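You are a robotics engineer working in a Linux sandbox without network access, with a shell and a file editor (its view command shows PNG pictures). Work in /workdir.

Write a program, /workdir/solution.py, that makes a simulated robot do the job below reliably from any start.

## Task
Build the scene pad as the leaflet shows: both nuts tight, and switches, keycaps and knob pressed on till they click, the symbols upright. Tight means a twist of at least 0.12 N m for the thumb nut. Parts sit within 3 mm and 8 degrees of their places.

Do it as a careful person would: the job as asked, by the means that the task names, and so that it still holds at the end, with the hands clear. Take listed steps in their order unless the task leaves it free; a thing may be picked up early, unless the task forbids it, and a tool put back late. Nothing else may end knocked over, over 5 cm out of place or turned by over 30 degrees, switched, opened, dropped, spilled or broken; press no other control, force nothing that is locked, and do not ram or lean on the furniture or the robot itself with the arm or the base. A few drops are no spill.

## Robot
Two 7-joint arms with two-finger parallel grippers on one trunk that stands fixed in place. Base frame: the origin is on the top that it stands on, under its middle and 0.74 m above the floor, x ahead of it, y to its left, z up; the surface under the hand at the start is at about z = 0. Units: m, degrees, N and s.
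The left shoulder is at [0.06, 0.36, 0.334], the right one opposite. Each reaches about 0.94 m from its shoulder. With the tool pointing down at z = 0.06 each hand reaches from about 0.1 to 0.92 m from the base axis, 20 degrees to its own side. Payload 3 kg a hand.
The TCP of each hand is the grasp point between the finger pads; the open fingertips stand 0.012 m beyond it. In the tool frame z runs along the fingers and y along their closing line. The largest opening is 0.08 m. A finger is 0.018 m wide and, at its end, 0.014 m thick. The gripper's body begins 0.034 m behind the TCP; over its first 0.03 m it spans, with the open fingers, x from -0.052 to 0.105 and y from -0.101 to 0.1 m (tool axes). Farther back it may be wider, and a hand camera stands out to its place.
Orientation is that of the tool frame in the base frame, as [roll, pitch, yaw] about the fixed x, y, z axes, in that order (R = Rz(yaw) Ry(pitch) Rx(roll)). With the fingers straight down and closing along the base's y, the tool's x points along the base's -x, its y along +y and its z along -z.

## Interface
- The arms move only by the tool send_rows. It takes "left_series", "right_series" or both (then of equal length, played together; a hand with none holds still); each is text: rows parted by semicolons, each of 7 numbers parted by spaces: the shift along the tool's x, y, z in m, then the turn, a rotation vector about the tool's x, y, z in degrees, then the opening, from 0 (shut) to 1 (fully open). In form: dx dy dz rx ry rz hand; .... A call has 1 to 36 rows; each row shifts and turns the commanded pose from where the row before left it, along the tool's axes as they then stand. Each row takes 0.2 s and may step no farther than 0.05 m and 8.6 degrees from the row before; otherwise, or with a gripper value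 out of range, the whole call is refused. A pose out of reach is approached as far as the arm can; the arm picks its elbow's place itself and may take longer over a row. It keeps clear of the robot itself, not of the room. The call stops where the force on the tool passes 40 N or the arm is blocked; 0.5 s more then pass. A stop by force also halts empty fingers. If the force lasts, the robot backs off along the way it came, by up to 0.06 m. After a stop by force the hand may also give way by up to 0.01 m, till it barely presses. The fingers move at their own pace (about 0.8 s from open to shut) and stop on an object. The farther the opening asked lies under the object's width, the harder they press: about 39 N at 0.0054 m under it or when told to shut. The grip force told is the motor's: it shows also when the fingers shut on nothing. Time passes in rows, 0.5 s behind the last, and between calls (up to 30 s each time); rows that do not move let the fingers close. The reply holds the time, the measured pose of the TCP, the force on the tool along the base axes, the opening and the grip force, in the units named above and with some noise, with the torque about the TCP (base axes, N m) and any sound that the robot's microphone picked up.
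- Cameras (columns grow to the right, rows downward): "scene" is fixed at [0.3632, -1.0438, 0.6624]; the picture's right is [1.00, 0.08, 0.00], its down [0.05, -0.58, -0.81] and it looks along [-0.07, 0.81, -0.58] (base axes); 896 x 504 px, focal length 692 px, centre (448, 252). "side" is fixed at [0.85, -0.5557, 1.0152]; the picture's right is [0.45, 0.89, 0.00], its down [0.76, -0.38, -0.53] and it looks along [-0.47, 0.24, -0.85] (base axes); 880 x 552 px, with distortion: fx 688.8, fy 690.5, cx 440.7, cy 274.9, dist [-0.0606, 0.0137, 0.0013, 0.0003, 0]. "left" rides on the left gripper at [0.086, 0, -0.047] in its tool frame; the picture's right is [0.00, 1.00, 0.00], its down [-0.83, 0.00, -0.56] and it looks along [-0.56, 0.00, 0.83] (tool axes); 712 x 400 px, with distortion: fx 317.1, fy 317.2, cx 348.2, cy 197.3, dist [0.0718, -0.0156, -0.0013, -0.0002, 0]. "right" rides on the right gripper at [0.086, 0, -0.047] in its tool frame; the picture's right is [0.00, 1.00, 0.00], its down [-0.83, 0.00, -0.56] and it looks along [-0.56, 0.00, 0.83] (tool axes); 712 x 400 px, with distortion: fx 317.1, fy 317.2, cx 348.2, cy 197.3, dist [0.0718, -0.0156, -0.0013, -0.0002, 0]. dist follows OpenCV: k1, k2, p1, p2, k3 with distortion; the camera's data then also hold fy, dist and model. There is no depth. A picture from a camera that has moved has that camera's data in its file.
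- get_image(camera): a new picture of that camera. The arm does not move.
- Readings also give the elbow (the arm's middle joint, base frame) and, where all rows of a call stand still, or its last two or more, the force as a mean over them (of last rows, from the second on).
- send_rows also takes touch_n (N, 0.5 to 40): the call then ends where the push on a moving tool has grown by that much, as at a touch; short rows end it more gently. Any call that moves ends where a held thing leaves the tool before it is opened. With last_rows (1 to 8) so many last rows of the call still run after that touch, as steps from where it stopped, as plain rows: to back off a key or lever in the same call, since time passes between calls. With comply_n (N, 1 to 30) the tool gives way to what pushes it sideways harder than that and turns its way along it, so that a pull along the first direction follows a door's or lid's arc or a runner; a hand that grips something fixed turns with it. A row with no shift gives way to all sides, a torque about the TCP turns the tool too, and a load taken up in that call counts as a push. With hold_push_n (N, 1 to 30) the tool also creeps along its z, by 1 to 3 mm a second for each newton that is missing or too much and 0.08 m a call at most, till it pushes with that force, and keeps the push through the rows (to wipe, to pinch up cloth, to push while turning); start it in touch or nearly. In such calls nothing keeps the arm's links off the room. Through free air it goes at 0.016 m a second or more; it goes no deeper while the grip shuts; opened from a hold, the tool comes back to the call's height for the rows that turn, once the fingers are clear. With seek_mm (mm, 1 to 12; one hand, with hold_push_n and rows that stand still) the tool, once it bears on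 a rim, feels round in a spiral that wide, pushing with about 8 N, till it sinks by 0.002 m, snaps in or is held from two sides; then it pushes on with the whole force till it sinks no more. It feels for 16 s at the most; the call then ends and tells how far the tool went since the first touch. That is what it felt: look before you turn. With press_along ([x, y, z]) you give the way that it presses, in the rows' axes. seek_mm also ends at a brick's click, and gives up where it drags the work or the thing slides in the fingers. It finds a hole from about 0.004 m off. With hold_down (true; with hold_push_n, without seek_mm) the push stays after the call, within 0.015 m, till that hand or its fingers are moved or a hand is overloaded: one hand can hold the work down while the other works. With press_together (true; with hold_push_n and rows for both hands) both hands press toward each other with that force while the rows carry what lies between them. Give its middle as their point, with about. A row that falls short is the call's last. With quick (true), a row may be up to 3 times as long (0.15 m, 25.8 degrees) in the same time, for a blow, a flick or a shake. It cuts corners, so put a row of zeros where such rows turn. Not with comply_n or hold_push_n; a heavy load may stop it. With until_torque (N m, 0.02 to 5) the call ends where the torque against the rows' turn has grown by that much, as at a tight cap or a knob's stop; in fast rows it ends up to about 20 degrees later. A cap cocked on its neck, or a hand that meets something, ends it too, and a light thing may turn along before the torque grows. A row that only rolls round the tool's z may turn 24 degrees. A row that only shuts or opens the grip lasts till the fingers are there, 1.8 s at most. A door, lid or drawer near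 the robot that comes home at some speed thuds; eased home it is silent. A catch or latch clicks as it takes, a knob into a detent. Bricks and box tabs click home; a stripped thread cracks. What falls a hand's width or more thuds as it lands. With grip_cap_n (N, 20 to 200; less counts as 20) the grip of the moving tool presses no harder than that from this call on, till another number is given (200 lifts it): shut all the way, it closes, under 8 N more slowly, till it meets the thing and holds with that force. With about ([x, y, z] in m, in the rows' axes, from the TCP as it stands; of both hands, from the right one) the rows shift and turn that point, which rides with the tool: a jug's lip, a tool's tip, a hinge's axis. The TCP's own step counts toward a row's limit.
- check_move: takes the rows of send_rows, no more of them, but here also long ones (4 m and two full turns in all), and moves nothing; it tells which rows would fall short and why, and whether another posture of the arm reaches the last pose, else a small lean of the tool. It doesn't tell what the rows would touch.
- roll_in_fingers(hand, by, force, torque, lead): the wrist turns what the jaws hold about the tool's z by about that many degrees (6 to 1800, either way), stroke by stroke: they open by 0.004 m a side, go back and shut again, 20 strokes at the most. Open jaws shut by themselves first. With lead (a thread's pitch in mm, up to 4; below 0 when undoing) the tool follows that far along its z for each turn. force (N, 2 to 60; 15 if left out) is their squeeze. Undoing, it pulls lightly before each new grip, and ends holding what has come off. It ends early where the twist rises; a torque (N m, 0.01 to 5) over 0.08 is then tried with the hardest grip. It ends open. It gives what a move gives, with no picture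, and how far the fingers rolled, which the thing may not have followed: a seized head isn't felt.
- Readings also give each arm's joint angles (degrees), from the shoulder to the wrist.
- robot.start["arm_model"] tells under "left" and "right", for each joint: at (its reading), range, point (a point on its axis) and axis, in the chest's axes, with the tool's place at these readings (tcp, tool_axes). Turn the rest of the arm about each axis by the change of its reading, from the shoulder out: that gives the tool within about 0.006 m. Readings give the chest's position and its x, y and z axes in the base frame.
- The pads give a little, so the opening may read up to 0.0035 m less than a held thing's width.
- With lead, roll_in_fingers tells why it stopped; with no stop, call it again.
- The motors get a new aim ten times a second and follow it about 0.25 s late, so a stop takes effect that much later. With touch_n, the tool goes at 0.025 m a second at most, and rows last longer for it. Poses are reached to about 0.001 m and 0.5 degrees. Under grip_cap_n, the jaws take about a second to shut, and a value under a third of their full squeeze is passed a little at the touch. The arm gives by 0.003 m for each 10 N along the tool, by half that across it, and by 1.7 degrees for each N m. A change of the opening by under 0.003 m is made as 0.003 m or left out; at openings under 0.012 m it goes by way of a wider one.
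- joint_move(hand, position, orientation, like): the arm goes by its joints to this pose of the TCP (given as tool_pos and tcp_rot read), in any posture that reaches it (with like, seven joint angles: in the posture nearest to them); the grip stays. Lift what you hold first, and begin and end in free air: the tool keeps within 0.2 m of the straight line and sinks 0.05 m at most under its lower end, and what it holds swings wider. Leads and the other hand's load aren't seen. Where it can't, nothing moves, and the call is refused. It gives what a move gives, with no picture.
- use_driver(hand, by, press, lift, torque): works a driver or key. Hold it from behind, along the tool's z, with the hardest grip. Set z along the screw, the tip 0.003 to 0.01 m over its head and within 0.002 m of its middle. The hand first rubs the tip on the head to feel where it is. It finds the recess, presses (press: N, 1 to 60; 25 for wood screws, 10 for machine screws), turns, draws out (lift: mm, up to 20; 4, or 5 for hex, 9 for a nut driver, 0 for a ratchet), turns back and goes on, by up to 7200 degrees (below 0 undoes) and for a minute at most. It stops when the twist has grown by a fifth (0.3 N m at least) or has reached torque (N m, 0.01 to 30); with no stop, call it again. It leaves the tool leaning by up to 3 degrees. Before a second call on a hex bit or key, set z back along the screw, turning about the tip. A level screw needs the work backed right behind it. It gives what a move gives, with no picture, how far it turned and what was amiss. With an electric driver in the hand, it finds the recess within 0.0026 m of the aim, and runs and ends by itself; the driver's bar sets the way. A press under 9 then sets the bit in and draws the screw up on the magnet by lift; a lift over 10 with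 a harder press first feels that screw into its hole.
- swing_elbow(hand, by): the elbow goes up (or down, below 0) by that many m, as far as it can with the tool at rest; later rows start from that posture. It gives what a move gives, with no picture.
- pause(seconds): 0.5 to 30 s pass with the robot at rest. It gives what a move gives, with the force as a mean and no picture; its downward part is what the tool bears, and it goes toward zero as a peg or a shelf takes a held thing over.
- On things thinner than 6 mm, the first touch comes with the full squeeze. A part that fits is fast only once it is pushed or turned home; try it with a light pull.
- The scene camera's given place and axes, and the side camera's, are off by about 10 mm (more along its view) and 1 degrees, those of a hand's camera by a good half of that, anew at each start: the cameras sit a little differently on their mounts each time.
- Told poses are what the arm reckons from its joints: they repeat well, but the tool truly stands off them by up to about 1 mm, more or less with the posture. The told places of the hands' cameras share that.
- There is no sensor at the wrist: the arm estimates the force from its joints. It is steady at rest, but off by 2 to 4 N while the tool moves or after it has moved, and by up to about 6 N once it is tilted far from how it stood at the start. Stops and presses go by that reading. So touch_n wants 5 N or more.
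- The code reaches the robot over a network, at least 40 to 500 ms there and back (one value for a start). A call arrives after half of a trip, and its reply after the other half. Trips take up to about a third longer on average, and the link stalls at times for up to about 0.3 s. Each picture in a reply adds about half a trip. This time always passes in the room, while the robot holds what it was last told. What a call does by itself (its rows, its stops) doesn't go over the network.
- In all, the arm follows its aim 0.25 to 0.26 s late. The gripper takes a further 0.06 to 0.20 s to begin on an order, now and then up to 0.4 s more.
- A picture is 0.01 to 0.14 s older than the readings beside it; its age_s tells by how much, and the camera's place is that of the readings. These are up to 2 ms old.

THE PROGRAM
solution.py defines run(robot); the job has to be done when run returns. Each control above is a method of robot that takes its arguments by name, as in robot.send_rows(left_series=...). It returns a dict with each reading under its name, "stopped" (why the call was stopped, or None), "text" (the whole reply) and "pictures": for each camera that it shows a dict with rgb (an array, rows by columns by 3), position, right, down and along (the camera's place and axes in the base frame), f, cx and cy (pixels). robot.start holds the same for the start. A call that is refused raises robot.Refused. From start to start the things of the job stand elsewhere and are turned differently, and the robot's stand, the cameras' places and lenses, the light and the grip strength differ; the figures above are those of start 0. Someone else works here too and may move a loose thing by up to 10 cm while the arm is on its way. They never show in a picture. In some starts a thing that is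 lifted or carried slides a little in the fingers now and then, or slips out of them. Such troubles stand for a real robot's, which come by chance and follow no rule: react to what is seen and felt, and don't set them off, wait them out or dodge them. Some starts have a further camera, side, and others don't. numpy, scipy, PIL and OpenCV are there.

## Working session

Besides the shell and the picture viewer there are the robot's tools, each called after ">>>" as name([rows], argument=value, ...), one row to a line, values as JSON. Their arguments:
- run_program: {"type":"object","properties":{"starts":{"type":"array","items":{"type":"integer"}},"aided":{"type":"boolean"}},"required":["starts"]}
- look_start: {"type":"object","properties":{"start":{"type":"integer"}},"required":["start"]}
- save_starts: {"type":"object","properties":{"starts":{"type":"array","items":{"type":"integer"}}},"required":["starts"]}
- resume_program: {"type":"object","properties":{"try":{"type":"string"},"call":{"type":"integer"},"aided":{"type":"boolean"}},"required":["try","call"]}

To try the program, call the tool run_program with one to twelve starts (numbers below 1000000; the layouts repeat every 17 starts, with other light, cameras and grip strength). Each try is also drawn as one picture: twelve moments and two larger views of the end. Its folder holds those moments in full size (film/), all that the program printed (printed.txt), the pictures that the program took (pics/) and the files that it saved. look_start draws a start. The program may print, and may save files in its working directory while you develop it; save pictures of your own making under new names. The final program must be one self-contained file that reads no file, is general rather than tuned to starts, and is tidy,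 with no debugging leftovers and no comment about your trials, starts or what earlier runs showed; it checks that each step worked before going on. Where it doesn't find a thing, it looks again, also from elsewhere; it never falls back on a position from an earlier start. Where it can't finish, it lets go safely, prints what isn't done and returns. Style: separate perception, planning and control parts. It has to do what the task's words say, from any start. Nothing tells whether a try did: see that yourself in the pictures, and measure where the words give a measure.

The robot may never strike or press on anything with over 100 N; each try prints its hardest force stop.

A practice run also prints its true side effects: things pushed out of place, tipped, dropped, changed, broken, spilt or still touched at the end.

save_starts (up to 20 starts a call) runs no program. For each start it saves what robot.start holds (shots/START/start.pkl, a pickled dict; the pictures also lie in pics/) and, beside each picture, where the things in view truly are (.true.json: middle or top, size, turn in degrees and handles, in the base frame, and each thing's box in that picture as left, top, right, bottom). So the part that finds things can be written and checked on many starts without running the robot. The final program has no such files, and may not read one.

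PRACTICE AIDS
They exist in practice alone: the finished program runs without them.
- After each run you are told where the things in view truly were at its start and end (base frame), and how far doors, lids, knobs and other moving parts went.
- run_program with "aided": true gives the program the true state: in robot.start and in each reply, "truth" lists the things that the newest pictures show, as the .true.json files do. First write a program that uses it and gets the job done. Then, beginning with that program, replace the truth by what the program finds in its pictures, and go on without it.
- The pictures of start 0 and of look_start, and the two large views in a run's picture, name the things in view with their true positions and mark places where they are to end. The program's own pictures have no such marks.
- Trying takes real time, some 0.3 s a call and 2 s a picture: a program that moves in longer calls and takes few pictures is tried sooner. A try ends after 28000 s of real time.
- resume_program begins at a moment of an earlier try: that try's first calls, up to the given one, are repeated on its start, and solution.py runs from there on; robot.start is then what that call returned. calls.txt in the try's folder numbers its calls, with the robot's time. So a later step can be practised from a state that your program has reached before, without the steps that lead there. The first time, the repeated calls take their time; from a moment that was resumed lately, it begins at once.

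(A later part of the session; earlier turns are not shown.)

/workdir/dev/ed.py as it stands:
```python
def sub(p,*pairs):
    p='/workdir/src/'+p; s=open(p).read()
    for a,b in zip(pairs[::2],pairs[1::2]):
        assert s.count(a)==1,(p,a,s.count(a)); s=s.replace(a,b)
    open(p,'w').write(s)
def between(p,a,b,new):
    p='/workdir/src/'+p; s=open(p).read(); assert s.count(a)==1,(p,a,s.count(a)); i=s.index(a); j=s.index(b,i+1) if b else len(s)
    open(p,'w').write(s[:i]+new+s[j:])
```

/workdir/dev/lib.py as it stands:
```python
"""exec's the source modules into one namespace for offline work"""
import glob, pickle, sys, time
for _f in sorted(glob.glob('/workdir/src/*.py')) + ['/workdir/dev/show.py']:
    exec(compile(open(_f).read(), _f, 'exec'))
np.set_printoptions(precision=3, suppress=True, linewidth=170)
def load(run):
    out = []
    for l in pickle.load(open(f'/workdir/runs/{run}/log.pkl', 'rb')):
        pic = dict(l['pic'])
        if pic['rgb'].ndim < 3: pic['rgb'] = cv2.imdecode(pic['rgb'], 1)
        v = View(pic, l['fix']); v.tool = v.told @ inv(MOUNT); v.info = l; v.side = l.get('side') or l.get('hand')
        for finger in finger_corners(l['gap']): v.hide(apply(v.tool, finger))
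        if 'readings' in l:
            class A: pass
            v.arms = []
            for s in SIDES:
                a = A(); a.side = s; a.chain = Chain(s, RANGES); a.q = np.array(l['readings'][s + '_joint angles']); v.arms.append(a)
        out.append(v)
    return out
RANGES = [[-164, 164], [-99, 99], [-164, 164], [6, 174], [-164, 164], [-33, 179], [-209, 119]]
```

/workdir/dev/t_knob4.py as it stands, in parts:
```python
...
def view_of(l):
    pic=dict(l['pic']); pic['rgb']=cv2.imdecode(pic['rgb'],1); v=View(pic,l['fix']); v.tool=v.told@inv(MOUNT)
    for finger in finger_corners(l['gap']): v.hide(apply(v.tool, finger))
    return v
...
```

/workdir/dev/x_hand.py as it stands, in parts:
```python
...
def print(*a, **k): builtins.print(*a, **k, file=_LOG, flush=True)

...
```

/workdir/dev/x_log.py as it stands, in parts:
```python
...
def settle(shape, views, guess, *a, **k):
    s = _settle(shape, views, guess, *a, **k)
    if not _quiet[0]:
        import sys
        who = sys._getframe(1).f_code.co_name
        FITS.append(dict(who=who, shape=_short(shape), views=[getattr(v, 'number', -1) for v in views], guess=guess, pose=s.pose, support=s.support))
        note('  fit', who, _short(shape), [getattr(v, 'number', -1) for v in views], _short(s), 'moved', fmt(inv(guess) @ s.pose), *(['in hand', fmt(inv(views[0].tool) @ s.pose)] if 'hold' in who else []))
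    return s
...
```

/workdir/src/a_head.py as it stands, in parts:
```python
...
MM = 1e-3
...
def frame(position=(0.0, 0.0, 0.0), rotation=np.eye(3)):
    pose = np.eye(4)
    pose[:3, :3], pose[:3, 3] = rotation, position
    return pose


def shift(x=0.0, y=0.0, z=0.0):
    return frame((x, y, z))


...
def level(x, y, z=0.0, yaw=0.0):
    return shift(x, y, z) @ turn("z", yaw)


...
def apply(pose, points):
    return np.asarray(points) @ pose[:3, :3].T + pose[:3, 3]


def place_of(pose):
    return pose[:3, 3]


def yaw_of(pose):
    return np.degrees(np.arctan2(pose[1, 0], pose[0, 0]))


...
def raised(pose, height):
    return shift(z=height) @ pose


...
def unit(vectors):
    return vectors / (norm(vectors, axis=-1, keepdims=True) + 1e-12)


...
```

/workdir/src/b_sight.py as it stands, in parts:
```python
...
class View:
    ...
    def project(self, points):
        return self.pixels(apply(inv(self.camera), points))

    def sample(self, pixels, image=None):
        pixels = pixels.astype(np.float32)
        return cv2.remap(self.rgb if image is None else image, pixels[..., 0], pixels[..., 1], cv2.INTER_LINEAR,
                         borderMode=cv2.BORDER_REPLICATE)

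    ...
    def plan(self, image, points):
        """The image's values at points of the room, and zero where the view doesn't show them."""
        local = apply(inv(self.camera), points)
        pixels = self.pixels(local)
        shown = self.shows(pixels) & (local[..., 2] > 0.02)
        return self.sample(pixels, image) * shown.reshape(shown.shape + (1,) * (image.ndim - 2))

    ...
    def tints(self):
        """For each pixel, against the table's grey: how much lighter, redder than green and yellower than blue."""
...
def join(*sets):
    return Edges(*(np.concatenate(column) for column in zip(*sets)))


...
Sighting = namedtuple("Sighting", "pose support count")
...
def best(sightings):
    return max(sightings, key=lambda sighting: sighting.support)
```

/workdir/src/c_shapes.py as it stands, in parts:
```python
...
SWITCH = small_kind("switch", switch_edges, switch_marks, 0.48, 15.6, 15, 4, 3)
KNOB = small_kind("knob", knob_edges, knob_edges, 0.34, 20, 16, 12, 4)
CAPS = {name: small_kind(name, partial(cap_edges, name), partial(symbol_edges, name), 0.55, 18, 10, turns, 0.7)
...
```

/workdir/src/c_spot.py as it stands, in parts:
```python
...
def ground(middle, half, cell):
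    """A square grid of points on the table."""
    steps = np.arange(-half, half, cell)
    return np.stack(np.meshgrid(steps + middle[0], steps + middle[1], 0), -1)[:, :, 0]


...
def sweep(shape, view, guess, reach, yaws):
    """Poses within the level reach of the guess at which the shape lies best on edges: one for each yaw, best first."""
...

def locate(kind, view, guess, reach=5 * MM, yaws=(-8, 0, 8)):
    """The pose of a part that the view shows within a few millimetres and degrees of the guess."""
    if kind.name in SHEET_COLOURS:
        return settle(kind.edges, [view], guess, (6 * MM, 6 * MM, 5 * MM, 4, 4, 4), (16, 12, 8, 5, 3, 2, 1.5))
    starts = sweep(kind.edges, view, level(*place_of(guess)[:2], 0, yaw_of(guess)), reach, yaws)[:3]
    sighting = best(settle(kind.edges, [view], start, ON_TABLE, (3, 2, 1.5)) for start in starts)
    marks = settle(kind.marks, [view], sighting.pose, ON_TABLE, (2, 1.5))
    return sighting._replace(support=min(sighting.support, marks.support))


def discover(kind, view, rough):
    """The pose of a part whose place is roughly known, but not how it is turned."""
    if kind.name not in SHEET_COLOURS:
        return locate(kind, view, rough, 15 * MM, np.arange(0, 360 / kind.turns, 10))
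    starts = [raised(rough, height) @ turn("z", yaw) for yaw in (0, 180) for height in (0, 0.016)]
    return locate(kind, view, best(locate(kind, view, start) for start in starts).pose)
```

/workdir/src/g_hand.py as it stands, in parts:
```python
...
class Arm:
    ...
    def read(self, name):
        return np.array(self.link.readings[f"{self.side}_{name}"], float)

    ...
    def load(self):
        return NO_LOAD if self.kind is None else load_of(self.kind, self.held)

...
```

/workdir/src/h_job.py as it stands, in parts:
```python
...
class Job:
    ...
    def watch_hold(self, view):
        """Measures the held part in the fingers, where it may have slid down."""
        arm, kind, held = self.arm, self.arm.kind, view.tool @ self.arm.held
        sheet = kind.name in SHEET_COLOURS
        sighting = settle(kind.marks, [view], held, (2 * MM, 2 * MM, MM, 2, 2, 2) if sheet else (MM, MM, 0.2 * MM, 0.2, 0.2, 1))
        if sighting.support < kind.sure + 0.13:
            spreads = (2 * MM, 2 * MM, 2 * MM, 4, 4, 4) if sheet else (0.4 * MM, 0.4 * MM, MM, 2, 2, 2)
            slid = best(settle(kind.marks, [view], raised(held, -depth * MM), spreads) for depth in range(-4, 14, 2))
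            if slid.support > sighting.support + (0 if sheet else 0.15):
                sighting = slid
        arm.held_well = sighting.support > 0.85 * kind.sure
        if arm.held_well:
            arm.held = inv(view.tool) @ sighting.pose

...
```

View /workdir/tmp/v.png

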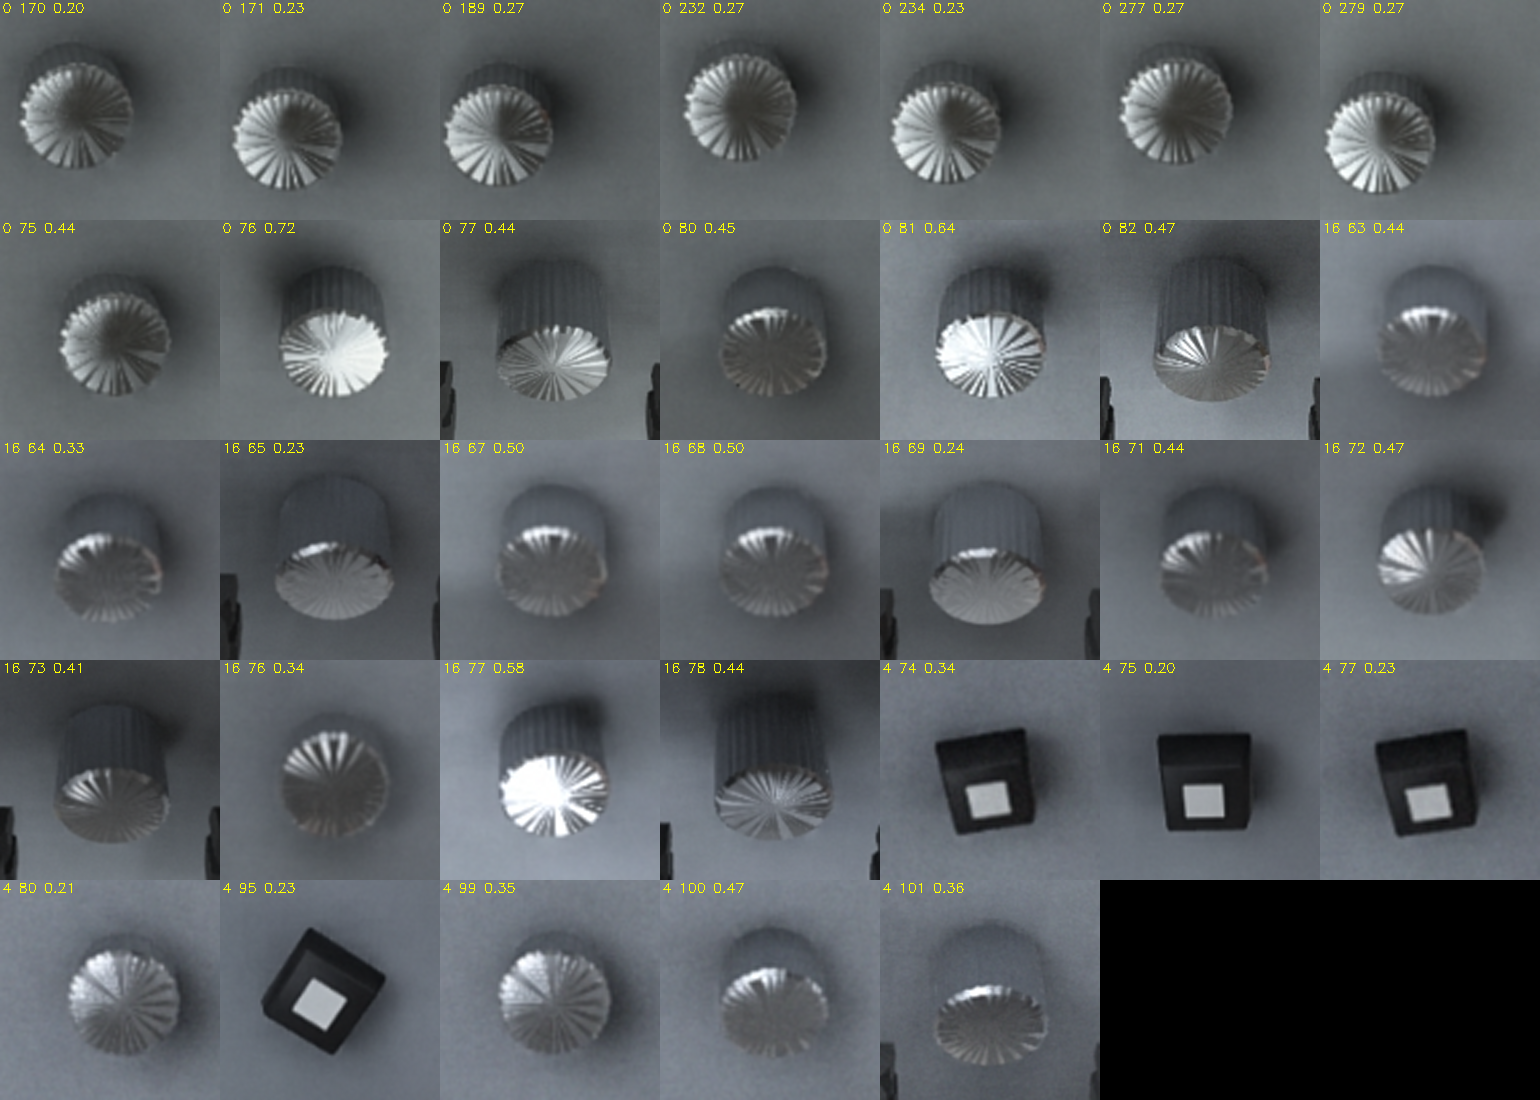

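```bash
cd /workdir; cat > dev/t_knob5.py <<'E'
exec(open('/workdir/dev/t_knob4.py').read().split("if __name__")[0])
def star(view, guess, reach, cell=0.25*MM, floor=0.012, blur=0.8, top=16*MM, r0=2, r1=8.5):
    grid = ground((0, 0), reach + 9 * MM + cell/2, cell)
    points = apply(guess, grid + [0, 0, top])
    shade = cv2.GaussianBlur(view.sample(view.project(points), view.tints[..., 0].copy()), (0, 0), blur)
    shown = view.plan(np.ones(view.hidden.shape, np.float32), points)
    slope = np.gradient(shade, axis=1) + 1j * np.gradient(shade, axis=0)
    lie = slope ** 2 / (np.abs(slope) ** 2 + floor ** 2) * shown
    k=int(r1*MM/cell); ax=np.arange(-k,k+1)*cell; spokes = ax+1j*ax[:,None]
    ring = (np.abs(spokes) > r0 * MM) & (np.abs(spokes) < r1 * MM)
    want = -np.exp(2j*np.angle(spokes)) * ring / ring.sum()
    score = sum(cv2.filter2D(part(lie).astype(np.float32), -1, part(want)) for part in (np.real, np.imag))
    score[np.abs(grid).max(-1) > reach] = -1
    peak = np.unravel_index(score.argmax(), score.shape)
    return Sighting(guess @ frame(grid[peak]), score[peak], 1)
if __name__=='__main__':
  for run,n,P,s,who,l in K:
    v=view_of(l); G=level(*place_of(P)[:2],0,0); out=[]
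    for kw in (dict(),dict(floor=0.005),dict(floor=0.002),dict(floor=0.005,blur=1.5),dict(floor=0.005,blur=0.4)):
        t=star(v,G,15*MM,**kw); out.append('%6.1f %6.1f %.2f'%(*place_of(t.pose)[:2]*1e3,t.support))
    print(run[4:],n,'%.1f %.1f %.2f'%(*place_of(P)[:2]*1e3,s),' | '.join(out))
E
python dev/t_knob5.py; grep -h "knob" runs/032_start{0,16,4}/printed.txt | head -20
```

```text
start0 170 278.4 -498.2 0.20  273.0 -503.1 0.15 |  273.0 -503.1 0.16 |  288.0 -497.1 0.17 |  287.5 -496.6 0.13 |  272.5 -502.8 0.19
start0 171 275.9 -493.9 0.23  272.3 -502.5 0.32 |  272.3 -502.5 0.33 |  272.3 -502.5 0.33 |  273.0 -503.0 0.19 |  272.3 -502.5 0.38
start0 189 277.1 -493.7 0.27  272.2 -502.5 0.42 |  272.2 -502.5 0.43 |  272.2 -502.5 0.43 |  272.7 -503.0 0.33 |  272.0 -502.5 0.47
start0 232 278.6 -499.4 0.27  266.5 -489.5 0.16 |  266.2 -488.3 0.20 |  266.2 -488.3 0.20 |  266.7 -487.5 0.20 |  272.0 -502.5 0.22
start0 234 276.8 -494.9 0.23  272.2 -502.3 0.33 |  272.2 -502.3 0.34 |  272.2 -502.3 0.34 |  272.9 -503.1 0.21 |  272.2 -502.3 0.39
start0 277 278.5 -498.3 0.27  264.8 -489.7 0.16 |  263.8 -489.4 0.19 |  264.1 -488.7 0.20 |  266.3 -487.2 0.18 |  264.1 -489.4 0.19
start0 279 276.4 -492.9 0.27  272.2 -502.3 0.38 |  272.2 -502.3 0.39 |  272.2 -502.3 0.39 |  272.5 -502.3 0.25 |  272.2 -502.3 0.44
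start0 75 272.3 -502.4 0.44  263.4 -490.5 0.12 |  257.9 -495.5 0.16 |  287.2 -496.3 0.18 |  257.9 -495.8 0.17 |  258.2 -495.5 0.16
start0 76 270.7 -502.2 0.72  270.9 -501.6 0.34 |  271.1 -501.9 0.41 |  271.1 -501.9 0.46 |  270.9 -501.6 0.29 |  271.1 -501.9 0.43
start0 77 270.7 -502.2 0.44  271.4 -502.3 0.47 |  271.4 -502.3 0.51 |  271.4 -502.3 0.52 |  271.4 -501.8 0.41 |  271.4 -502.3 0.54
start0 80 363.2 -130.1 0.45  363.6 -130.0 0.20 |  363.6 -130.0 0.23 |  366.6 -142.5 0.28 |  368.1 -142.0 0.25 |  363.6 -130.2 0.26
start0 81 363.2 -131.9 0.64  363.6 -132.0 0.49 |  363.6 -132.0 0.53 |  363.6 -132.0 0.54 |  363.8 -132.0 0.46 |  363.6 -132.0 0.51
start0 82 363.1 -131.6 0.47  363.5 -132.2 0.30 |  363.5 -132.2 0.34 |  363.5 -132.2 0.35 |  363.5 -132.0 0.27 |  363.5 -132.2 0.35
start16 63 417.4 -532.1 0.44  409.5 -541.4 0.16 |  415.7 -517.9 0.25 |  415.2 -517.7 0.32 |  415.7 -517.9 0.27 |  415.7 -517.9 0.24
start16 64 416.2 -531.4 0.33  406.0 -516.5 0.16 |  405.8 -516.5 0.21 |  404.5 -516.5 0.23 |  405.5 -516.5 0.22 |  405.8 -516.8 0.20
start16 65 418.1 -533.4 0.23  417.7 -532.8 0.14 |  417.7 -532.8 0.18 |  417.7 -532.8 0.19 |  419.7 -522.3 0.17 |  417.7 -532.8 0.23
start16 67 417.1 -532.3 0.50  409.8 -541.7 0.17 |  410.8 -542.2 0.24 |  416.0 -517.9 0.28 |  410.5 -542.2 0.27 |  410.8 -542.2 0.22
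start16 68 416.9 -532.3 0.50  411.0 -541.7 0.16 |  414.5 -518.5 0.24 |  414.5 -518.2 0.29 |  411.0 -541.7 0.27 |  414.5 -518.5 0.23
start16 69 416.2 -531.6 0.24  407.8 -539.0 0.16 |  408.0 -539.5 0.20 |  408.0 -539.5 0.21 |  407.8 -539.2 0.19 |  407.8 -539.0 0.19
start16 71 417.0 -532.5 0.44  402.1 -517.6 0.15 |  402.1 -517.6 0.20 |  402.1 -517.6 0.22 |  402.1 -517.6 0.22 |  402.1 -517.6 0.20
start16 72 416.6 -533.1 0.47  416.2 -533.0 0.36 |  416.2 -533.0 0.42 |  416.2 -533.0 0.44 |  416.2 -533.0 0.37 |  416.2 -533.0 0.43
start16 73 417.1 -532.9 0.41  416.9 -533.3 0.20 |  416.9 -533.6 0.23 |  416.9 -533.6 0.23 |  421.9 -519.6 0.19 |  416.9 -533.6 0.26
start16 76 380.2 -190.1 0.34  379.8 -190.3 0.22 |  368.1 -182.8 0.25 |  368.6 -181.5 0.28 |  368.1 -182.5 0.25 |  380.1 -190.3 0.27
start16 77 380.0 -191.9 0.58  380.3 -192.2 0.33 |  380.3 -192.2 0.36 |  380.3 -192.2 0.38 |  380.3 -192.5 0.30 |  380.3 -192.0 0.37
start16 78 379.3 -192.9 0.44  379.7 -192.3 0.40 |  379.7 -192.3 0.43 |  379.7 -192.3 0.44 |  379.7 -192.5 0.34 |  379.7 -192.0 0.45
start4 74 367.2 -377.9 0.34  360.3 -363.8 0.24 |  360.3 -363.6 0.31 |  360.1 -363.8 0.33 |  360.3 -363.6 0.34 |  360.1 -363.8 0.27
start4 75 366.6 -377.7 0.20  359.9 -363.1 0.24 |  359.4 -362.8 0.29 |  359.2 -362.8 0.31 |  359.2 -363.1 0.30 |  359.4 -362.8 0.27
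start4 77 367.0 -377.8 0.23  375.9 -376.7 0.21 |  375.6 -376.2 0.22 |  368.4 -387.7 0.22 |  376.4 -376.7 0.25 |  375.6 -376.2 0.20
start4 80 77.1 -134.8 0.21   79.0 -133.2 0.37 |   79.0 -133.2 0.40 |   79.0 -133.2 0.41 |   78.5 -133.4 0.34 |   79.0 -133.2 0.41
start4 95 368.4 -379.8 0.23  363.3 -368.2 0.23 |  363.3 -367.9 0.28 |  363.0 -367.4 0.30 |  363.0 -367.7 0.31 |  363.0 -367.9 0.25
start4 99 78.6 -133.4 0.35   78.7 -133.1 0.33 |   79.0 -133.1 0.37 |   79.0 -133.1 0.37 |   78.5 -133.1 0.31 |   79.0 -133.1 0.39
start4 100 79.3 -132.9 0.47   64.4 -120.8 0.11 |   70.9 -119.1 0.15 |   73.9 -118.8 0.16 |   74.7 -142.6 0.18 |   64.4 -120.8 0.14
start4 101 78.3 -131.8 0.36   80.1 -132.5 0.17 |   79.9 -132.5 0.19 |   79.9 -132.5 0.20 |   63.4 -120.0 0.19 |   79.9 -132.5 0.21
Setback: the knob isn't where it was.
Setback: the knob isn't where it was.
Setback: the knob isn't where it was.
```

```bash
cd /workdir; cat > dev/t_knob5.py <<'E'
exec(open('/workdir/dev/t_knob4.py').read().split("if __name__")[0])
def star(view, guess, reach, cell=0.25*MM, floor=0.012, hp=1.5, top=16*MM, r0=3, r1=8.5):
    grid = ground((0, 0), reach + 9 * MM + cell/2, cell)
    points = apply(guess, grid + [0, 0, top])
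    light = view.tints[..., 0]
    shade = view.plan(light - cv2.GaussianBlur(light, (0, 0), hp), points)
    slope = np.gradient(shade, axis=1) + 1j * np.gradient(shade, axis=0)
    lie = slope ** 2 / (np.abs(slope) ** 2 + floor ** 2)
    k=int(r1*MM/cell); ax=np.arange(-k,k+1)*cell; spokes = ax+1j*ax[:,None]
    ring = (np.abs(spokes) > r0 * MM) & (np.abs(spokes) < r1 * MM)
    want = -np.exp(2j*np.angle(spokes)) * ring / ring.sum()
    score = sum(cv2.filter2D(part(lie).astype(np.float32), -1, part(want)) for part in (np.real, np.imag))
    score[np.abs(grid).max(-1) > reach] = -1
    peak = np.unravel_index(score.argmax(), score.shape)
    return Sighting(guess @ frame(grid[peak]), score[peak], 1)
if __name__=='__main__':
  for run,n,P,s,who,l in K:
    v=view_of(l); G=level(*place_of(P)[:2],0,0); out=[]
    if run=='031_start0': G=level(0.2745,-0.4995,0,0)
    d=discover(KNOB,v,G)
    for kw in (dict(),dict(floor=0.005),dict(floor=0.005,hp=0.8),dict(floor=0.002,hp=0.8),dict(floor=0.005,hp=0.8,r0=5,r1=9)):
        t=star(v,G,15*MM,**kw); out.append('%5.1f %5.1f %.2f'%(*(place_of(t.pose)-place_of(d.pose))[:2]*1e3,t.support))
    print(run[4:],n,'%.1f %.1f %.2f'%(*place_of(d.pose)[:2]*1e3,d.support),' | '.join(out))
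E
python dev/t_knob5.py; grep -h "fit watch_hold knob\|fit <genexpr> knob.*in hand" runs/032_start{0,16,4}/log.txt | cut -c1-40,80-100,150-230 | head -40
```

```text
start0 170 272.5 -502.1 0.53  -0.1  -0.0 0.38 |   0.1  -0.0 0.42 |  -0.1  -0.0 0.43 |   0.1  -0.0 0.44 |  -0.1  -0.0 0.44
start0 171 272.1 -501.9 0.50   0.3   0.0 0.49 |   0.3   0.0 0.52 |   0.3   0.0 0.52 |   0.3   0.0 0.54 |   0.3  -0.2 0.50
start0 189 272.2 -502.3 0.50   0.2   0.1 0.53 |   0.2   0.1 0.56 |   0.2   0.1 0.57 |   0.2   0.1 0.59 |  -0.1  -0.1 0.53
start0 232 272.6 -502.1 0.44  -0.4   0.2 0.42 |  -0.4   0.2 0.46 |  -0.4   0.2 0.47 |  -0.4   0.2 0.49 |  -0.2  -0.0 0.48
start0 234 272.1 -502.0 0.50   0.1   0.1 0.47 |   0.1   0.1 0.51 |   0.1   0.1 0.52 |   0.1   0.1 0.54 |   0.1  -0.2 0.48
start0 277 272.2 -501.8 0.47  -0.1  -0.0 0.41 |  -0.1  -0.0 0.45 |  -0.1  -0.0 0.45 |  -0.1  -0.0 0.48 |  -0.1  -0.3 0.46
start0 279 272.4 -502.0 0.50   0.2   0.2 0.52 |   0.2   0.2 0.56 |  -0.1   0.2 0.55 |  -0.1   0.2 0.58 |  -0.1  -0.1 0.50
start0 75 272.3 -502.4 0.44  -0.1   0.1 0.37 |  -0.1   0.1 0.40 |  -0.1   0.1 0.43 |  -0.1   0.1 0.45 |  -0.1  -0.1 0.42
start0 76 270.8 -502.2 0.66  -0.1   0.6 0.34 |  -0.1   0.8 0.39 |  -0.1   0.3 0.40 |  -0.1   0.3 0.44 |   0.4   0.8 0.37
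start0 77 270.7 -502.3 0.36   0.4  -0.3 0.52 |   0.4  -0.3 0.56 |   0.4  -0.1 0.54 |   0.4  -0.1 0.56 |   0.9  -0.1 0.51
start0 80 363.3 -130.1 0.45   0.1  -0.4 0.28 |   0.1  -0.4 0.32 |   0.1  -0.4 0.31 |   0.1  -0.4 0.32 |   0.1  -0.4 0.35
start0 81 363.3 -132.0 0.58   0.5  -0.0 0.49 |   0.5  -0.0 0.51 |   0.3  -0.0 0.52 |   0.3  -0.0 0.54 |   0.0  -0.0 0.49
start0 82 363.0 -131.4 0.41   0.2  -0.5 0.33 |   0.2  -0.5 0.37 |   0.2  -0.5 0.35 |   0.2  -0.5 0.37 |   0.5  -0.0 0.31
start16 63 417.4 -532.1 0.42   0.4  -0.4 0.19 |   0.6  -0.4 0.22 |   0.6  -0.4 0.22 |   0.4  -0.4 0.24 |   0.1  -0.1 0.28
start16 64 416.7 -532.2 0.28   0.4  -0.6 0.17 |   0.4  -0.8 0.20 |   0.4  -1.1 0.22 |   0.4  -1.1 0.23 |   0.4  -0.8 0.28
start16 65 417.3 -531.6 0.20  -0.1  -0.9 0.19 |  -0.1  -0.7 0.25 |  -0.1  -0.9 0.25 |  -0.1  -0.9 0.30 |  -0.6  -0.9 0.23
start16 67 416.3 -532.1 0.38   0.9  -0.4 0.15 |   1.2  -0.4 0.18 |   0.7  -0.6 0.20 |   1.4  -0.6 0.23 |   0.7  -0.4 0.24
start16 68 417.1 -532.1 0.45   0.2  -0.4 0.22 |   0.2  -0.4 0.26 |  -0.0  -0.6 0.25 |   0.2  -0.6 0.28 |   0.2  -0.4 0.30
start16 69 416.1 -533.0 0.20   0.7   0.6 0.15 |   0.7   0.6 0.20 |   1.0   0.6 0.22 |   1.0   0.3 0.27 |   0.5   0.3 0.20
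start16 71 416.9 -532.2 0.38   0.5  -0.6 0.22 |   0.5  -0.9 0.25 |   0.0  -0.6 0.25 |   0.0  -0.4 0.28 |   0.5  -0.6 0.31
start16 72 416.5 -533.1 0.45  -0.1   0.1 0.37 |  -0.1   0.1 0.44 |  -0.3   0.1 0.41 |  -0.3  -0.1 0.45 |  -0.1   0.1 0.39
start16 73 417.1 -533.1 0.38   0.3  -0.2 0.30 |   0.3  -0.2 0.36 |   0.3  -0.2 0.34 |   0.3  -0.2 0.38 |   0.1  -0.4 0.33
start16 76 380.2 -190.1 0.36   0.4  -0.1 0.33 |   0.4  -0.1 0.37 |   0.4  -0.1 0.35 |   0.4  -0.1 0.37 |   0.4  -0.4 0.36
start16 77 380.0 -191.8 0.58   0.6  -0.2 0.37 |   0.6  -0.2 0.40 |   0.3  -0.2 0.40 |   0.6  -0.2 0.43 |   0.3  -0.2 0.38
start16 78 379.1 -193.2 0.38   0.6   1.4 0.47 |   0.6   1.4 0.51 |   1.1   1.4 0.50 |   1.1   1.2 0.52 |   0.8   1.4 0.49
start4 74 367.2 -377.9 0.33  -7.1  -4.4 0.22 |  -7.6  -4.4 0.23 |  -7.6  -3.9 0.19 |  -7.9  -3.6 0.19 |  -7.4  -4.1 0.19
start4 75 366.8 -377.8 0.19  -7.4  -3.7 0.22 |  -7.6  -3.7 0.24 |  -7.9  -3.2 0.19 |   1.4  -9.2 0.20 |  -7.6  -4.2 0.19
start4 77 366.9 -377.4 0.23  -7.0  -4.3 0.24 |  -7.3  -4.3 0.26 |  -7.0  -4.3 0.21 |   1.5 -10.0 0.22 |  -7.3  -4.3 0.20
start4 80 77.9 -131.5 0.33   1.3  -2.2 0.40 |   1.3  -2.2 0.45 |   1.3  -2.2 0.41 |   1.3  -2.2 0.44 |   0.8  -2.2 0.37
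start4 95 370.1 -381.0 0.20   6.1   1.3 0.19 |  -0.9  -8.7 0.21 |  -1.1  -8.7 0.15 |  -1.4  -8.7 0.17 |  -1.6  -8.5 0.17
start4 99 79.0 -132.6 0.39   0.2  -0.7 0.39 |   0.2  -0.7 0.43 |   0.2  -0.7 0.41 |   0.2  -0.7 0.43 |  -0.3  -0.9 0.36
start4 100 79.3 -132.9 0.45  -0.1   0.1 0.14 |   0.1  -0.2 0.17 |   0.1  -0.2 0.17 |   0.1  -0.2 0.20 |  -0.1  -0.2 0.20
start4 101 78.0 -131.8 0.36   2.4  -0.9 0.23 |   2.4  -0.9 0.26 |   2.4  -0.9 0.26 |   2.4  -0.9 0.28 |   1.9  -0.9 0.29
  fit watch_hold knob_edges [78] [271.01/28 moved [0.47 -0.015 | -179.96 -0.09 -14.75]
  fit watch_hold knob_edges [79] [362.921/28 moved [0.02 -0.025 | -179.96 -0.11 -14.74]
  fit watch_hold knob_edges [83] [362.84/30 moved [0.03 -0.78.20 | -179.80 -0.25 120.17]
  fit watch_hold knob_edges [84] [327.1730 moved [-0.10 0.20 02 | -179.86 -0.21 120.20]
  fit watch_hold knob_edges [85] [327.0730 moved [-0.06 0.11 93 | -179.89 -0.19 120.22]
  fit watch_hold knob_edges [86] [327.580/30 moved [0.05 -0.0.81 | -179.92 -0.17 120.20]
  fit watch_hold knob_edges [74] [416.800 moved [0.59 -0.44 0| 179.75 -0.16 105.33]
  fit watch_hold knob_edges [75] [379.0030 moved [-0.04 0.16 3 | 179.71 -0.14 105.36]
  fit watch_hold knob_edges [79] [380.24/31 moved [0.55 0.73 | -179.78 -0.25 59.82]
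  fit watch_hold knob_edges [80] [274.2731 moved [0.02 -0.05 | -179.83 -0.28 59.79]
  fit watch_hold knob_edges [81] [274.73/31 moved [0.08 0.14 | -179.90 -0.30 59.74]
  fit watch_hold knob_edges [82] [274.56/31 moved [0.02 0.16 | -179.96 -0.31 59.71]
  fit watch_hold knob_edges [83] [275.0231 moved [0.08 0.11 0 179.99 -0.33 59.68]
  fit watch_hold knob_edges [84] [274.4631 moved [0.05 0.08 0 179.95 -0.33 59.68]
  fit watch_hold knob_edges [85] [275.2430 moved [0.02 0.00 0| 179.90 -0.34 59.69]
  fit watch_hold knob_edges [86] [273.70/31 moved [0.00 0.08 | 179.87 -0.35 59.67]
  fit watch_hold knob_edges [87] [275.26/30 moved [0.02 -0.051 | 179.86 -0.36 59.71]
  fit watch_hold knob_edges [88] [275.0331 moved [-0.03 0.01 2 | 179.84 -0.37 59.73]
  fit watch_hold knob_edges [89] [274.76/30 moved [0.07 0.03  | 179.82 -0.38 59.74]
  fit watch_hold knob_edges [90] [274.78/30 moved [-0.03 -0.05.81 | 179.78 -0.37 59.74]
  fit watch_hold knob_edges [102] [79.50/31 moved [0.34 -0.326.78 | -179.92 0.08 150.00]
  fit watch_hold knob_edges [103] [276.472/29 moved [0.62 0.06.59 | -179.97 0.13 150.02]
  fit watch_hold knob_edges [104] [275.26/29 moved [-0.13 0.1.39 | -180.00 0.17 150.00]
  fit watch_hold knob_edges [105] [275.62/29 moved [-0.12 0.0.24 | 179.98 0.21 149.97]
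  fit watch_hold knob_edges [106] [275.59/29 moved [-0.07 0.0.13 | 179.95 0.24 149.96]
  fit watch_hold knob_edges [107] [275.4.40/30 moved [0.18 0.6.14 | 179.94 0.24 149.96]
```

```bash
cd /workdir; cat > /tmp/e.py <<'E'
exec(open('/workdir/dev/ed.py').read())
sub('c_spot.py','''def locate(kind, view, guess, reach=5 * MM, yaws=(-8, 0, 8)):
''','''def star(view, guess, reach):
    """The knob's pose within the level reach of the guess, from the point where the streaks on its top meet.

    Its outline is faint, so the support is the sum of the streaks' and the outline's.
    """
    cell, light = 0.25 * MM, view.tints[..., 0]
    grid = ground((0, 0), reach + 9 * MM, cell)
    shade = view.plan(light - cv2.GaussianBlur(light, (0, 0), 0.8), apply(guess, grid + [0, 0, KNOB.size[2]]))
    slope = np.gradient(shade, axis=1) + 1j * np.gradient(shade, axis=0)
    lie = slope ** 2 / (np.abs(slope) ** 2 + 0.003 ** 2)
    spokes = ground((0, 0), 8.5 * MM, cell) @ [1, 1j, 0]
    ring = (np.abs(spokes) > 3 * MM) & (np.abs(spokes) < 8.5 * MM)
    across = -unit(spokes[..., None])[..., 0] ** 2 * ring / ring.sum()
    scores = sum(cv2.filter2D(part(lie).astype(np.float32), -1, part(across)) for part in (np.real, np.imag))
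    scores[np.abs(grid).max(-1) > reach] = -1
    pose = guess @ frame(grid[np.unravel_index(scores.argmax(), scores.shape)])
    rim = settle(knob_edges, [view], pose, (0.3 * MM, 0.3 * MM, 0.3 * MM, 0.1, 0.1, 0.1), (2, 1.5))
    return Sighting(pose, scores.max() + rim.support, rim.count)


def recognise(kind, view, guess, spreads):
    """The pose of a part near the guess, whatever is behind it."""
    return star(view, guess, 2 * spreads[0]) if kind is KNOB else settle(kind.marks, [view], guess, spreads)


def locate(kind, view, guess, reach=5 * MM, yaws=(-8, 0, 8)):
''','''    starts = sweep(kind.edges, view, level(*place_of(guess)[:2], 0, yaw_of(guess)), reach, yaws)[:3]
''','''    guess = level(*place_of(guess)[:2], 0, yaw_of(guess))
    if kind is KNOB:
        return star(view, guess, reach)
    starts = sweep(kind.edges, view, guess, reach, yaws)[:3]
''')
E
python /tmp/e.py; cat > dev/t_knob6.py <<'E'
exec(open('/workdir/dev/t_knob4.py').read().split("if __name__")[0])
out=[]
for run,n,P,s,who,l in K:
    v=view_of(l); G=level(*place_of(P)[:2],0,0)
    if run=='031_start0': G=level(0.2745,-0.4995,0,0)
    d=discover(KNOB,v,G); e=locate(KNOB,v,shift(0.03,0.01)@G)
    out.append('%s %d %.1f %.1f %.2f (off %.2f)'%(run[9:],n,*place_of(d.pose)[:2]*1e3,d.support,e.support))
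print(' | '.join(out))
for run in ('032_start0','032_start16','032_start4'):
    F=pickle.load(open(f'runs/{run}/fits.pkl','rb')); L=pickle.load(open(f'runs/{run}/log.pkl','rb'))
    for f in F:
        if 'knob' in f['shape'] and f['who']=='watch_hold':
            v=view_of(L[f['views'][0]]); t=star(v,f['guess'],0.003); u=star(v,raised(f['guess'],0.006),0.002)
            print(run,f['views'],np.round(place_of(inv(v.tool)@f['pose'])*1e3,1),'%.2f'%f['support'],np.round(place_of(inv(v.tool)@t.pose)*1e3,1),'%.2f wrong %.2f'%(t.support,u.support))
E
python dev/t_knob6.py; grep ENTERED runs/032_start{0,16,4}/log.txt | grep knob
```

```text
0 170 272.5 -502.2 0.91 (off 0.01) | 0 171 272.5 -502.0 0.97 (off 0.02) | 0 189 272.3 -502.2 1.05 (off 0.02) | 0 232 272.3 -502.0 0.89 (off 0.03) | 0 234 272.3 -502.0 0.98 (off 0.02) | 0 277 272.0 -502.0 0.92 (off 0.03) | 0 279 272.5 -502.0 1.06 (off 0.02) | 0 75 272.3 -502.4 0.91 (off 0.03) | 0 76 270.7 -501.7 1.11 (off 0.03) | 0 77 271.5 -502.2 0.90 (off 0.03) | 0 80 363.5 -130.6 0.71 (off 0.02) | 0 81 363.7 -132.1 1.08 (off 0.02) | 0 82 363.1 -132.1 0.75 (off 0.00) | 16 63 417.4 -532.6 0.70 (off 0.04) | 16 64 416.9 -533.1 0.48 (off 0.01) | 16 65 417.3 -532.7 0.45 (off 0.07) | 16 67 417.6 -532.6 0.69 (off 0.03) | 16 68 417.2 -532.6 0.75 (off 0.02) | 16 69 417.2 -532.6 0.45 (off 0.05) | 16 71 417.0 -532.8 0.65 (off 0.03) | 16 72 416.1 -532.8 0.89 (off 0.03) | 16 73 417.3 -533.4 0.74 (off 0.01) | 16 76 380.7 -190.4 0.68 (off 0.02) | 16 77 380.5 -192.1 0.97 (off 0.01) | 16 78 380.0 -191.9 0.89 (off 0.03) | 4 74 359.5 -381.7 0.24 (off 0.02) | 4 75 358.8 -381.0 0.20 (off 0.02) | 4 77 359.7 -381.5 0.26 (off 0.05) | 4 80 79.1 -133.6 0.77 (off 0.03) | 4 95 368.9 -389.6 0.20 (off 0.01) | 4 99 79.1 -133.2 0.76 (off 0.05) | 4 100 79.3 -133.2 0.61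 (off 0.02) | 4 101 80.3 -132.8 0.52 (off 0.11)
032_start0 [78] [ 0.3 -0.1 13.3] 0.71 [ 1.9 -0.  13.2] 0.36 wrong 0.20
032_start0 [79] [ 0.3 -0.1 13.2] 0.71 [ 1.9 -0.  13.3] 0.44 wrong 0.21
032_start0 [83] [ 0.  -0.4 16.2] 0.77 [ 0.6 -0.3 16.5] 0.95 wrong 0.21
032_start0 [84] [ 0.2 -0.4 16. ] 0.77 [ 1.  -0.6 16.2] 0.52 wrong 0.08
032_start0 [85] [ 0.4 -0.3 15.9] 0.73 [ 1.6 -0.7 16. ] 0.39 wrong 0.15
032_start0 [86] [ 0.3 -0.3 15.8] 0.50 [ 1.4 -0.6 15.9] 0.43 wrong 0.14
032_start16 [74] [ 0.1  0.5 13.2] 0.63 [-0.   0.6 13.4] 0.90 wrong 0.13
032_start16 [75] [ 0.3  0.5 13. ] 0.47 [ 0.3  0.8 13.2] 0.80 wrong 0.09
032_start16 [79] [ 1.2  0.1 16.5] 0.61 [ 2.1  0.1 16.6] 1.05 wrong 0.15
032_start16 [80] [ 1.1  0.2 16.3] 0.61 [ 2.1  0.2 16.5] 1.04 wrong 0.16
032_start16 [81] [ 1.3  0.2 16.2] 0.71 [ 2.5  0.5 16.3] 0.40 wrong 0.14
032_start16 [82] [ 1.4  0.1 16. ] 0.84 [ 2.5  0.3 16.2] 0.32 wrong 0.18
032_start16 [83] [ 1.6  0.1 15.9] 0.84 [ 2.9  0.1 16. ] 0.28 wrong 0.18
032_start16 [84] [ 1.7  0.1 15.9] 0.84 [ 3.   0.1 16. ] 0.28 wrong 0.18
032_start16 [85] [ 1.7  0.1 15.8] 0.83 [ 3.1  0.1 15.9] 0.28 wrong 0.20
032_start16 [86] [ 1.8  0.1 15.8] 0.81 [ 3.1  0.1 15.9] 0.28 wrong 0.17
032_start16 [87] [ 1.7  0.1 15.8] 0.83 [ 3.2  0.1 15.8] 0.29 wrong 0.19
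032_start16 [88] [ 1.7  0.1 15.8] 0.84 [ 3.4  0.  15.8] 0.32 wrong 0.18
032_start16 [89] [ 1.8  0.1 15.8] 0.80 [ 3.2  0.1 15.8] 0.40 wrong 0.18
032_start16 [90] [ 1.7  0.2 15.8] 0.50 [ 3.5  0.  15.8] 0.29 wrong 0.13
032_start4 [102] [-0.9 -0.1 16.8] 0.42 [-1.7  0.2 16.8] 0.59 wrong 0.21
032_start4 [103] [-1.4  0.2 16.6] 0.72 [-0.3  0.4 16.8] 0.26 wrong 0.08
032_start4 [104] [-1.2  0.3 16.4] 0.76 [-0.4 -0.  16.6] 0.66 wrong 0.18
032_start4 [105] [-1.1  0.3 16.2] 0.72 [-0.  -0.1 16.4] 0.44 wrong 0.13
032_start4 [106] [-1.   0.3 16.1] 0.69 [ 0.2  0.1 16.2] 0.62 wrong 0.12
032_start4 [107] [-1.2  0.4 16.1] 0.40 [ 0.1  0.2 16.1] 0.43 wrong 0.13
runs/032_start0/log.txt:  ENTERED knob left 86 over 1.94 table 0.06 seat-held in tool [0.99 0.21 0.88] pad z 1.08
runs/032_start16/log.txt:  ENTERED knob left 90 over 1.28 table 0.88 seat-held in tool [ 1.28 -0.28  1.25] pad z 0.95
runs/032_start4/log.txt:  ENTERED knob left 107 over 1.95 table 0.46 seat-held in tool [ 0.72 -0.14  1.05] pad z 1.49
```

```bash
cd /workdir; cat > /tmp/e.py <<'E'
exec(open('/workdir/dev/ed.py').read())
sub('c_spot.py','(0.3 * MM, 0.3 * MM, 0.3 * MM, 0.1, 0.1, 0.1), (2, 1.5))','(MM, MM, 0.5 * MM, 0.1, 0.1, 0.1), (4, 2, 1.5))')
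sub('c_shapes.py','knob_edges, knob_edges, 0.34, 20','knob_edges, knob_edges, 0.45, 20')
sub('h_job.py','''settle(kind.marks, [view], held, (2 * MM''','''recognise(kind, view, held, (2 * MM''',
'''best(settle(kind.marks, [view], raised(held, -depth * MM), spreads) for depth in range(-4, 14, 2))''',
'''best(recognise(kind, view, raised(held, -depth * MM), spreads) for depth in range(-4, 14))''')
E
python /tmp/e.py; python dev/t_knob6.py
```

```text
0 170 272.5 -502.2 0.90 (off 0.01) | 0 171 272.5 -502.0 1.02 (off 0.02) | 0 189 272.3 -502.2 1.09 (off 0.02) | 0 232 272.3 -502.0 0.86 (off 0.03) | 0 234 272.3 -502.0 1.00 (off 0.02) | 0 277 272.0 -502.0 0.90 (off 0.03) | 0 279 272.5 -502.0 1.03 (off 0.02) | 0 75 272.3 -502.4 0.88 (off 0.03) | 0 76 270.7 -501.7 1.12 (off 0.04) | 0 77 271.5 -502.2 0.95 (off 0.03) | 0 80 363.5 -130.6 0.69 (off 0.02) | 0 81 363.7 -132.1 1.13 (off 0.02) | 0 82 363.1 -132.1 0.76 (off 0.00) | 16 63 417.4 -532.6 0.70 (off 0.06) | 16 64 416.9 -533.1 0.56 (off 0.01) | 16 65 417.3 -532.7 0.49 (off 0.07) | 16 67 417.6 -532.6 0.69 (off 0.06) | 16 68 417.2 -532.6 0.75 (off 0.02) | 16 69 417.2 -532.6 0.45 (off 0.05) | 16 71 417.0 -532.8 0.66 (off 0.03) | 16 72 416.1 -532.8 0.90 (off 0.03) | 16 73 417.3 -533.4 0.70 (off 0.01) | 16 76 380.7 -190.4 0.68 (off 0.02) | 16 77 380.5 -192.1 0.99 (off 0.01) | 16 78 380.0 -191.9 0.95 (off 0.04) | 4 74 359.5 -381.7 0.24 (off 0.02) | 4 75 358.8 -381.0 0.24 (off 0.02) | 4 77 359.7 -381.5 0.27 (off 0.05) | 4 80 79.1 -133.6 0.81 (off 0.03) | 4 95 368.9 -389.6 0.20 (off 0.01) | 4 99 79.1 -133.2 0.87 (off 0.08) | 4 100 79.3 -133.2 0.64 (off 0.02) | 4 101 80.3 -132.8 0.52 (off 0.13)
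032_start0 [78] [ 0.3 -0.1 13.3] 0.71 [ 1.9 -0.  13.2] 1.04 wrong 0.24
032_start0 [79] [ 0.3 -0.1 13.2] 0.71 [ 1.9 -0.  13.3] 0.98 wrong 0.22
032_start0 [83] [ 0.  -0.4 16.2] 0.77 [ 0.6 -0.3 16.5] 1.07 wrong 0.15
032_start0 [84] [ 0.2 -0.4 16. ] 0.77 [ 1.  -0.6 16.2] 0.94 wrong 0.17
032_start0 [85] [ 0.4 -0.3 15.9] 0.73 [ 1.6 -0.7 16. ] 0.94 wrong 0.25
032_start0 [86] [ 0.3 -0.3 15.8] 0.50 [ 1.4 -0.6 15.9] 0.83 wrong 0.21
032_start16 [74] [ 0.1  0.5 13.2] 0.63 [-0.   0.6 13.4] 0.96 wrong 0.17
032_start16 [75] [ 0.3  0.5 13. ] 0.47 [ 0.3  0.8 13.2] 0.82 wrong 0.12
032_start16 [79] [ 1.2  0.1 16.5] 0.61 [ 2.1  0.1 16.6] 1.14 wrong 0.22
032_start16 [80] [ 1.1  0.2 16.3] 0.61 [ 2.1  0.2 16.5] 1.07 wrong 0.26
032_start16 [81] [ 1.3  0.2 16.2] 0.71 [ 2.5  0.5 16.3] 1.02 wrong 0.27
032_start16 [82] [ 1.4  0.1 16. ] 0.84 [ 2.5  0.3 16.2] 1.06 wrong 0.23
032_start16 [83] [ 1.6  0.1 15.9] 0.84 [ 2.9  0.1 16. ] 1.06 wrong 0.23
032_start16 [84] [ 1.7  0.1 15.9] 0.84 [ 3.   0.1 16. ] 1.05 wrong 0.18
032_start16 [85] [ 1.7  0.1 15.8] 0.83 [ 3.1  0.1 15.9] 1.05 wrong 0.19
032_start16 [86] [ 1.8  0.1 15.8] 0.81 [ 3.1  0.1 15.9] 1.05 wrong 0.14
032_start16 [87] [ 1.7  0.1 15.8] 0.83 [ 3.2  0.1 15.8] 1.09 wrong 0.16
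032_start16 [88] [ 1.7  0.1 15.8] 0.84 [ 3.4  0.  15.8] 1.06 wrong 0.23
032_start16 [89] [ 1.8  0.1 15.8] 0.80 [ 3.2  0.1 15.8] 1.04 wrong 0.24
032_start16 [90] [ 1.7  0.2 15.8] 0.50 [ 3.5  0.  15.8] 0.64 wrong 0.14
032_start4 [102] [-0.9 -0.1 16.8] 0.42 [-1.7  0.2 16.8] 0.65 wrong 0.25
032_start4 [103] [-1.4  0.2 16.6] 0.72 [-0.3  0.4 16.8] 0.98 wrong 0.16
032_start4 [104] [-1.2  0.3 16.4] 0.76 [-0.4 -0.  16.6] 0.93 wrong 0.22
032_start4 [105] [-1.1  0.3 16.2] 0.72 [-0.  -0.1 16.4] 0.90 wrong 0.30
032_start4 [106] [-1.   0.3 16.1] 0.69 [ 0.2  0.1 16.2] 0.87 wrong 0.22
032_start4 [107] [-1.2  0.4 16.1] 0.40 [ 0.1  0.2 16.1] 0.63 wrong 0.17
```

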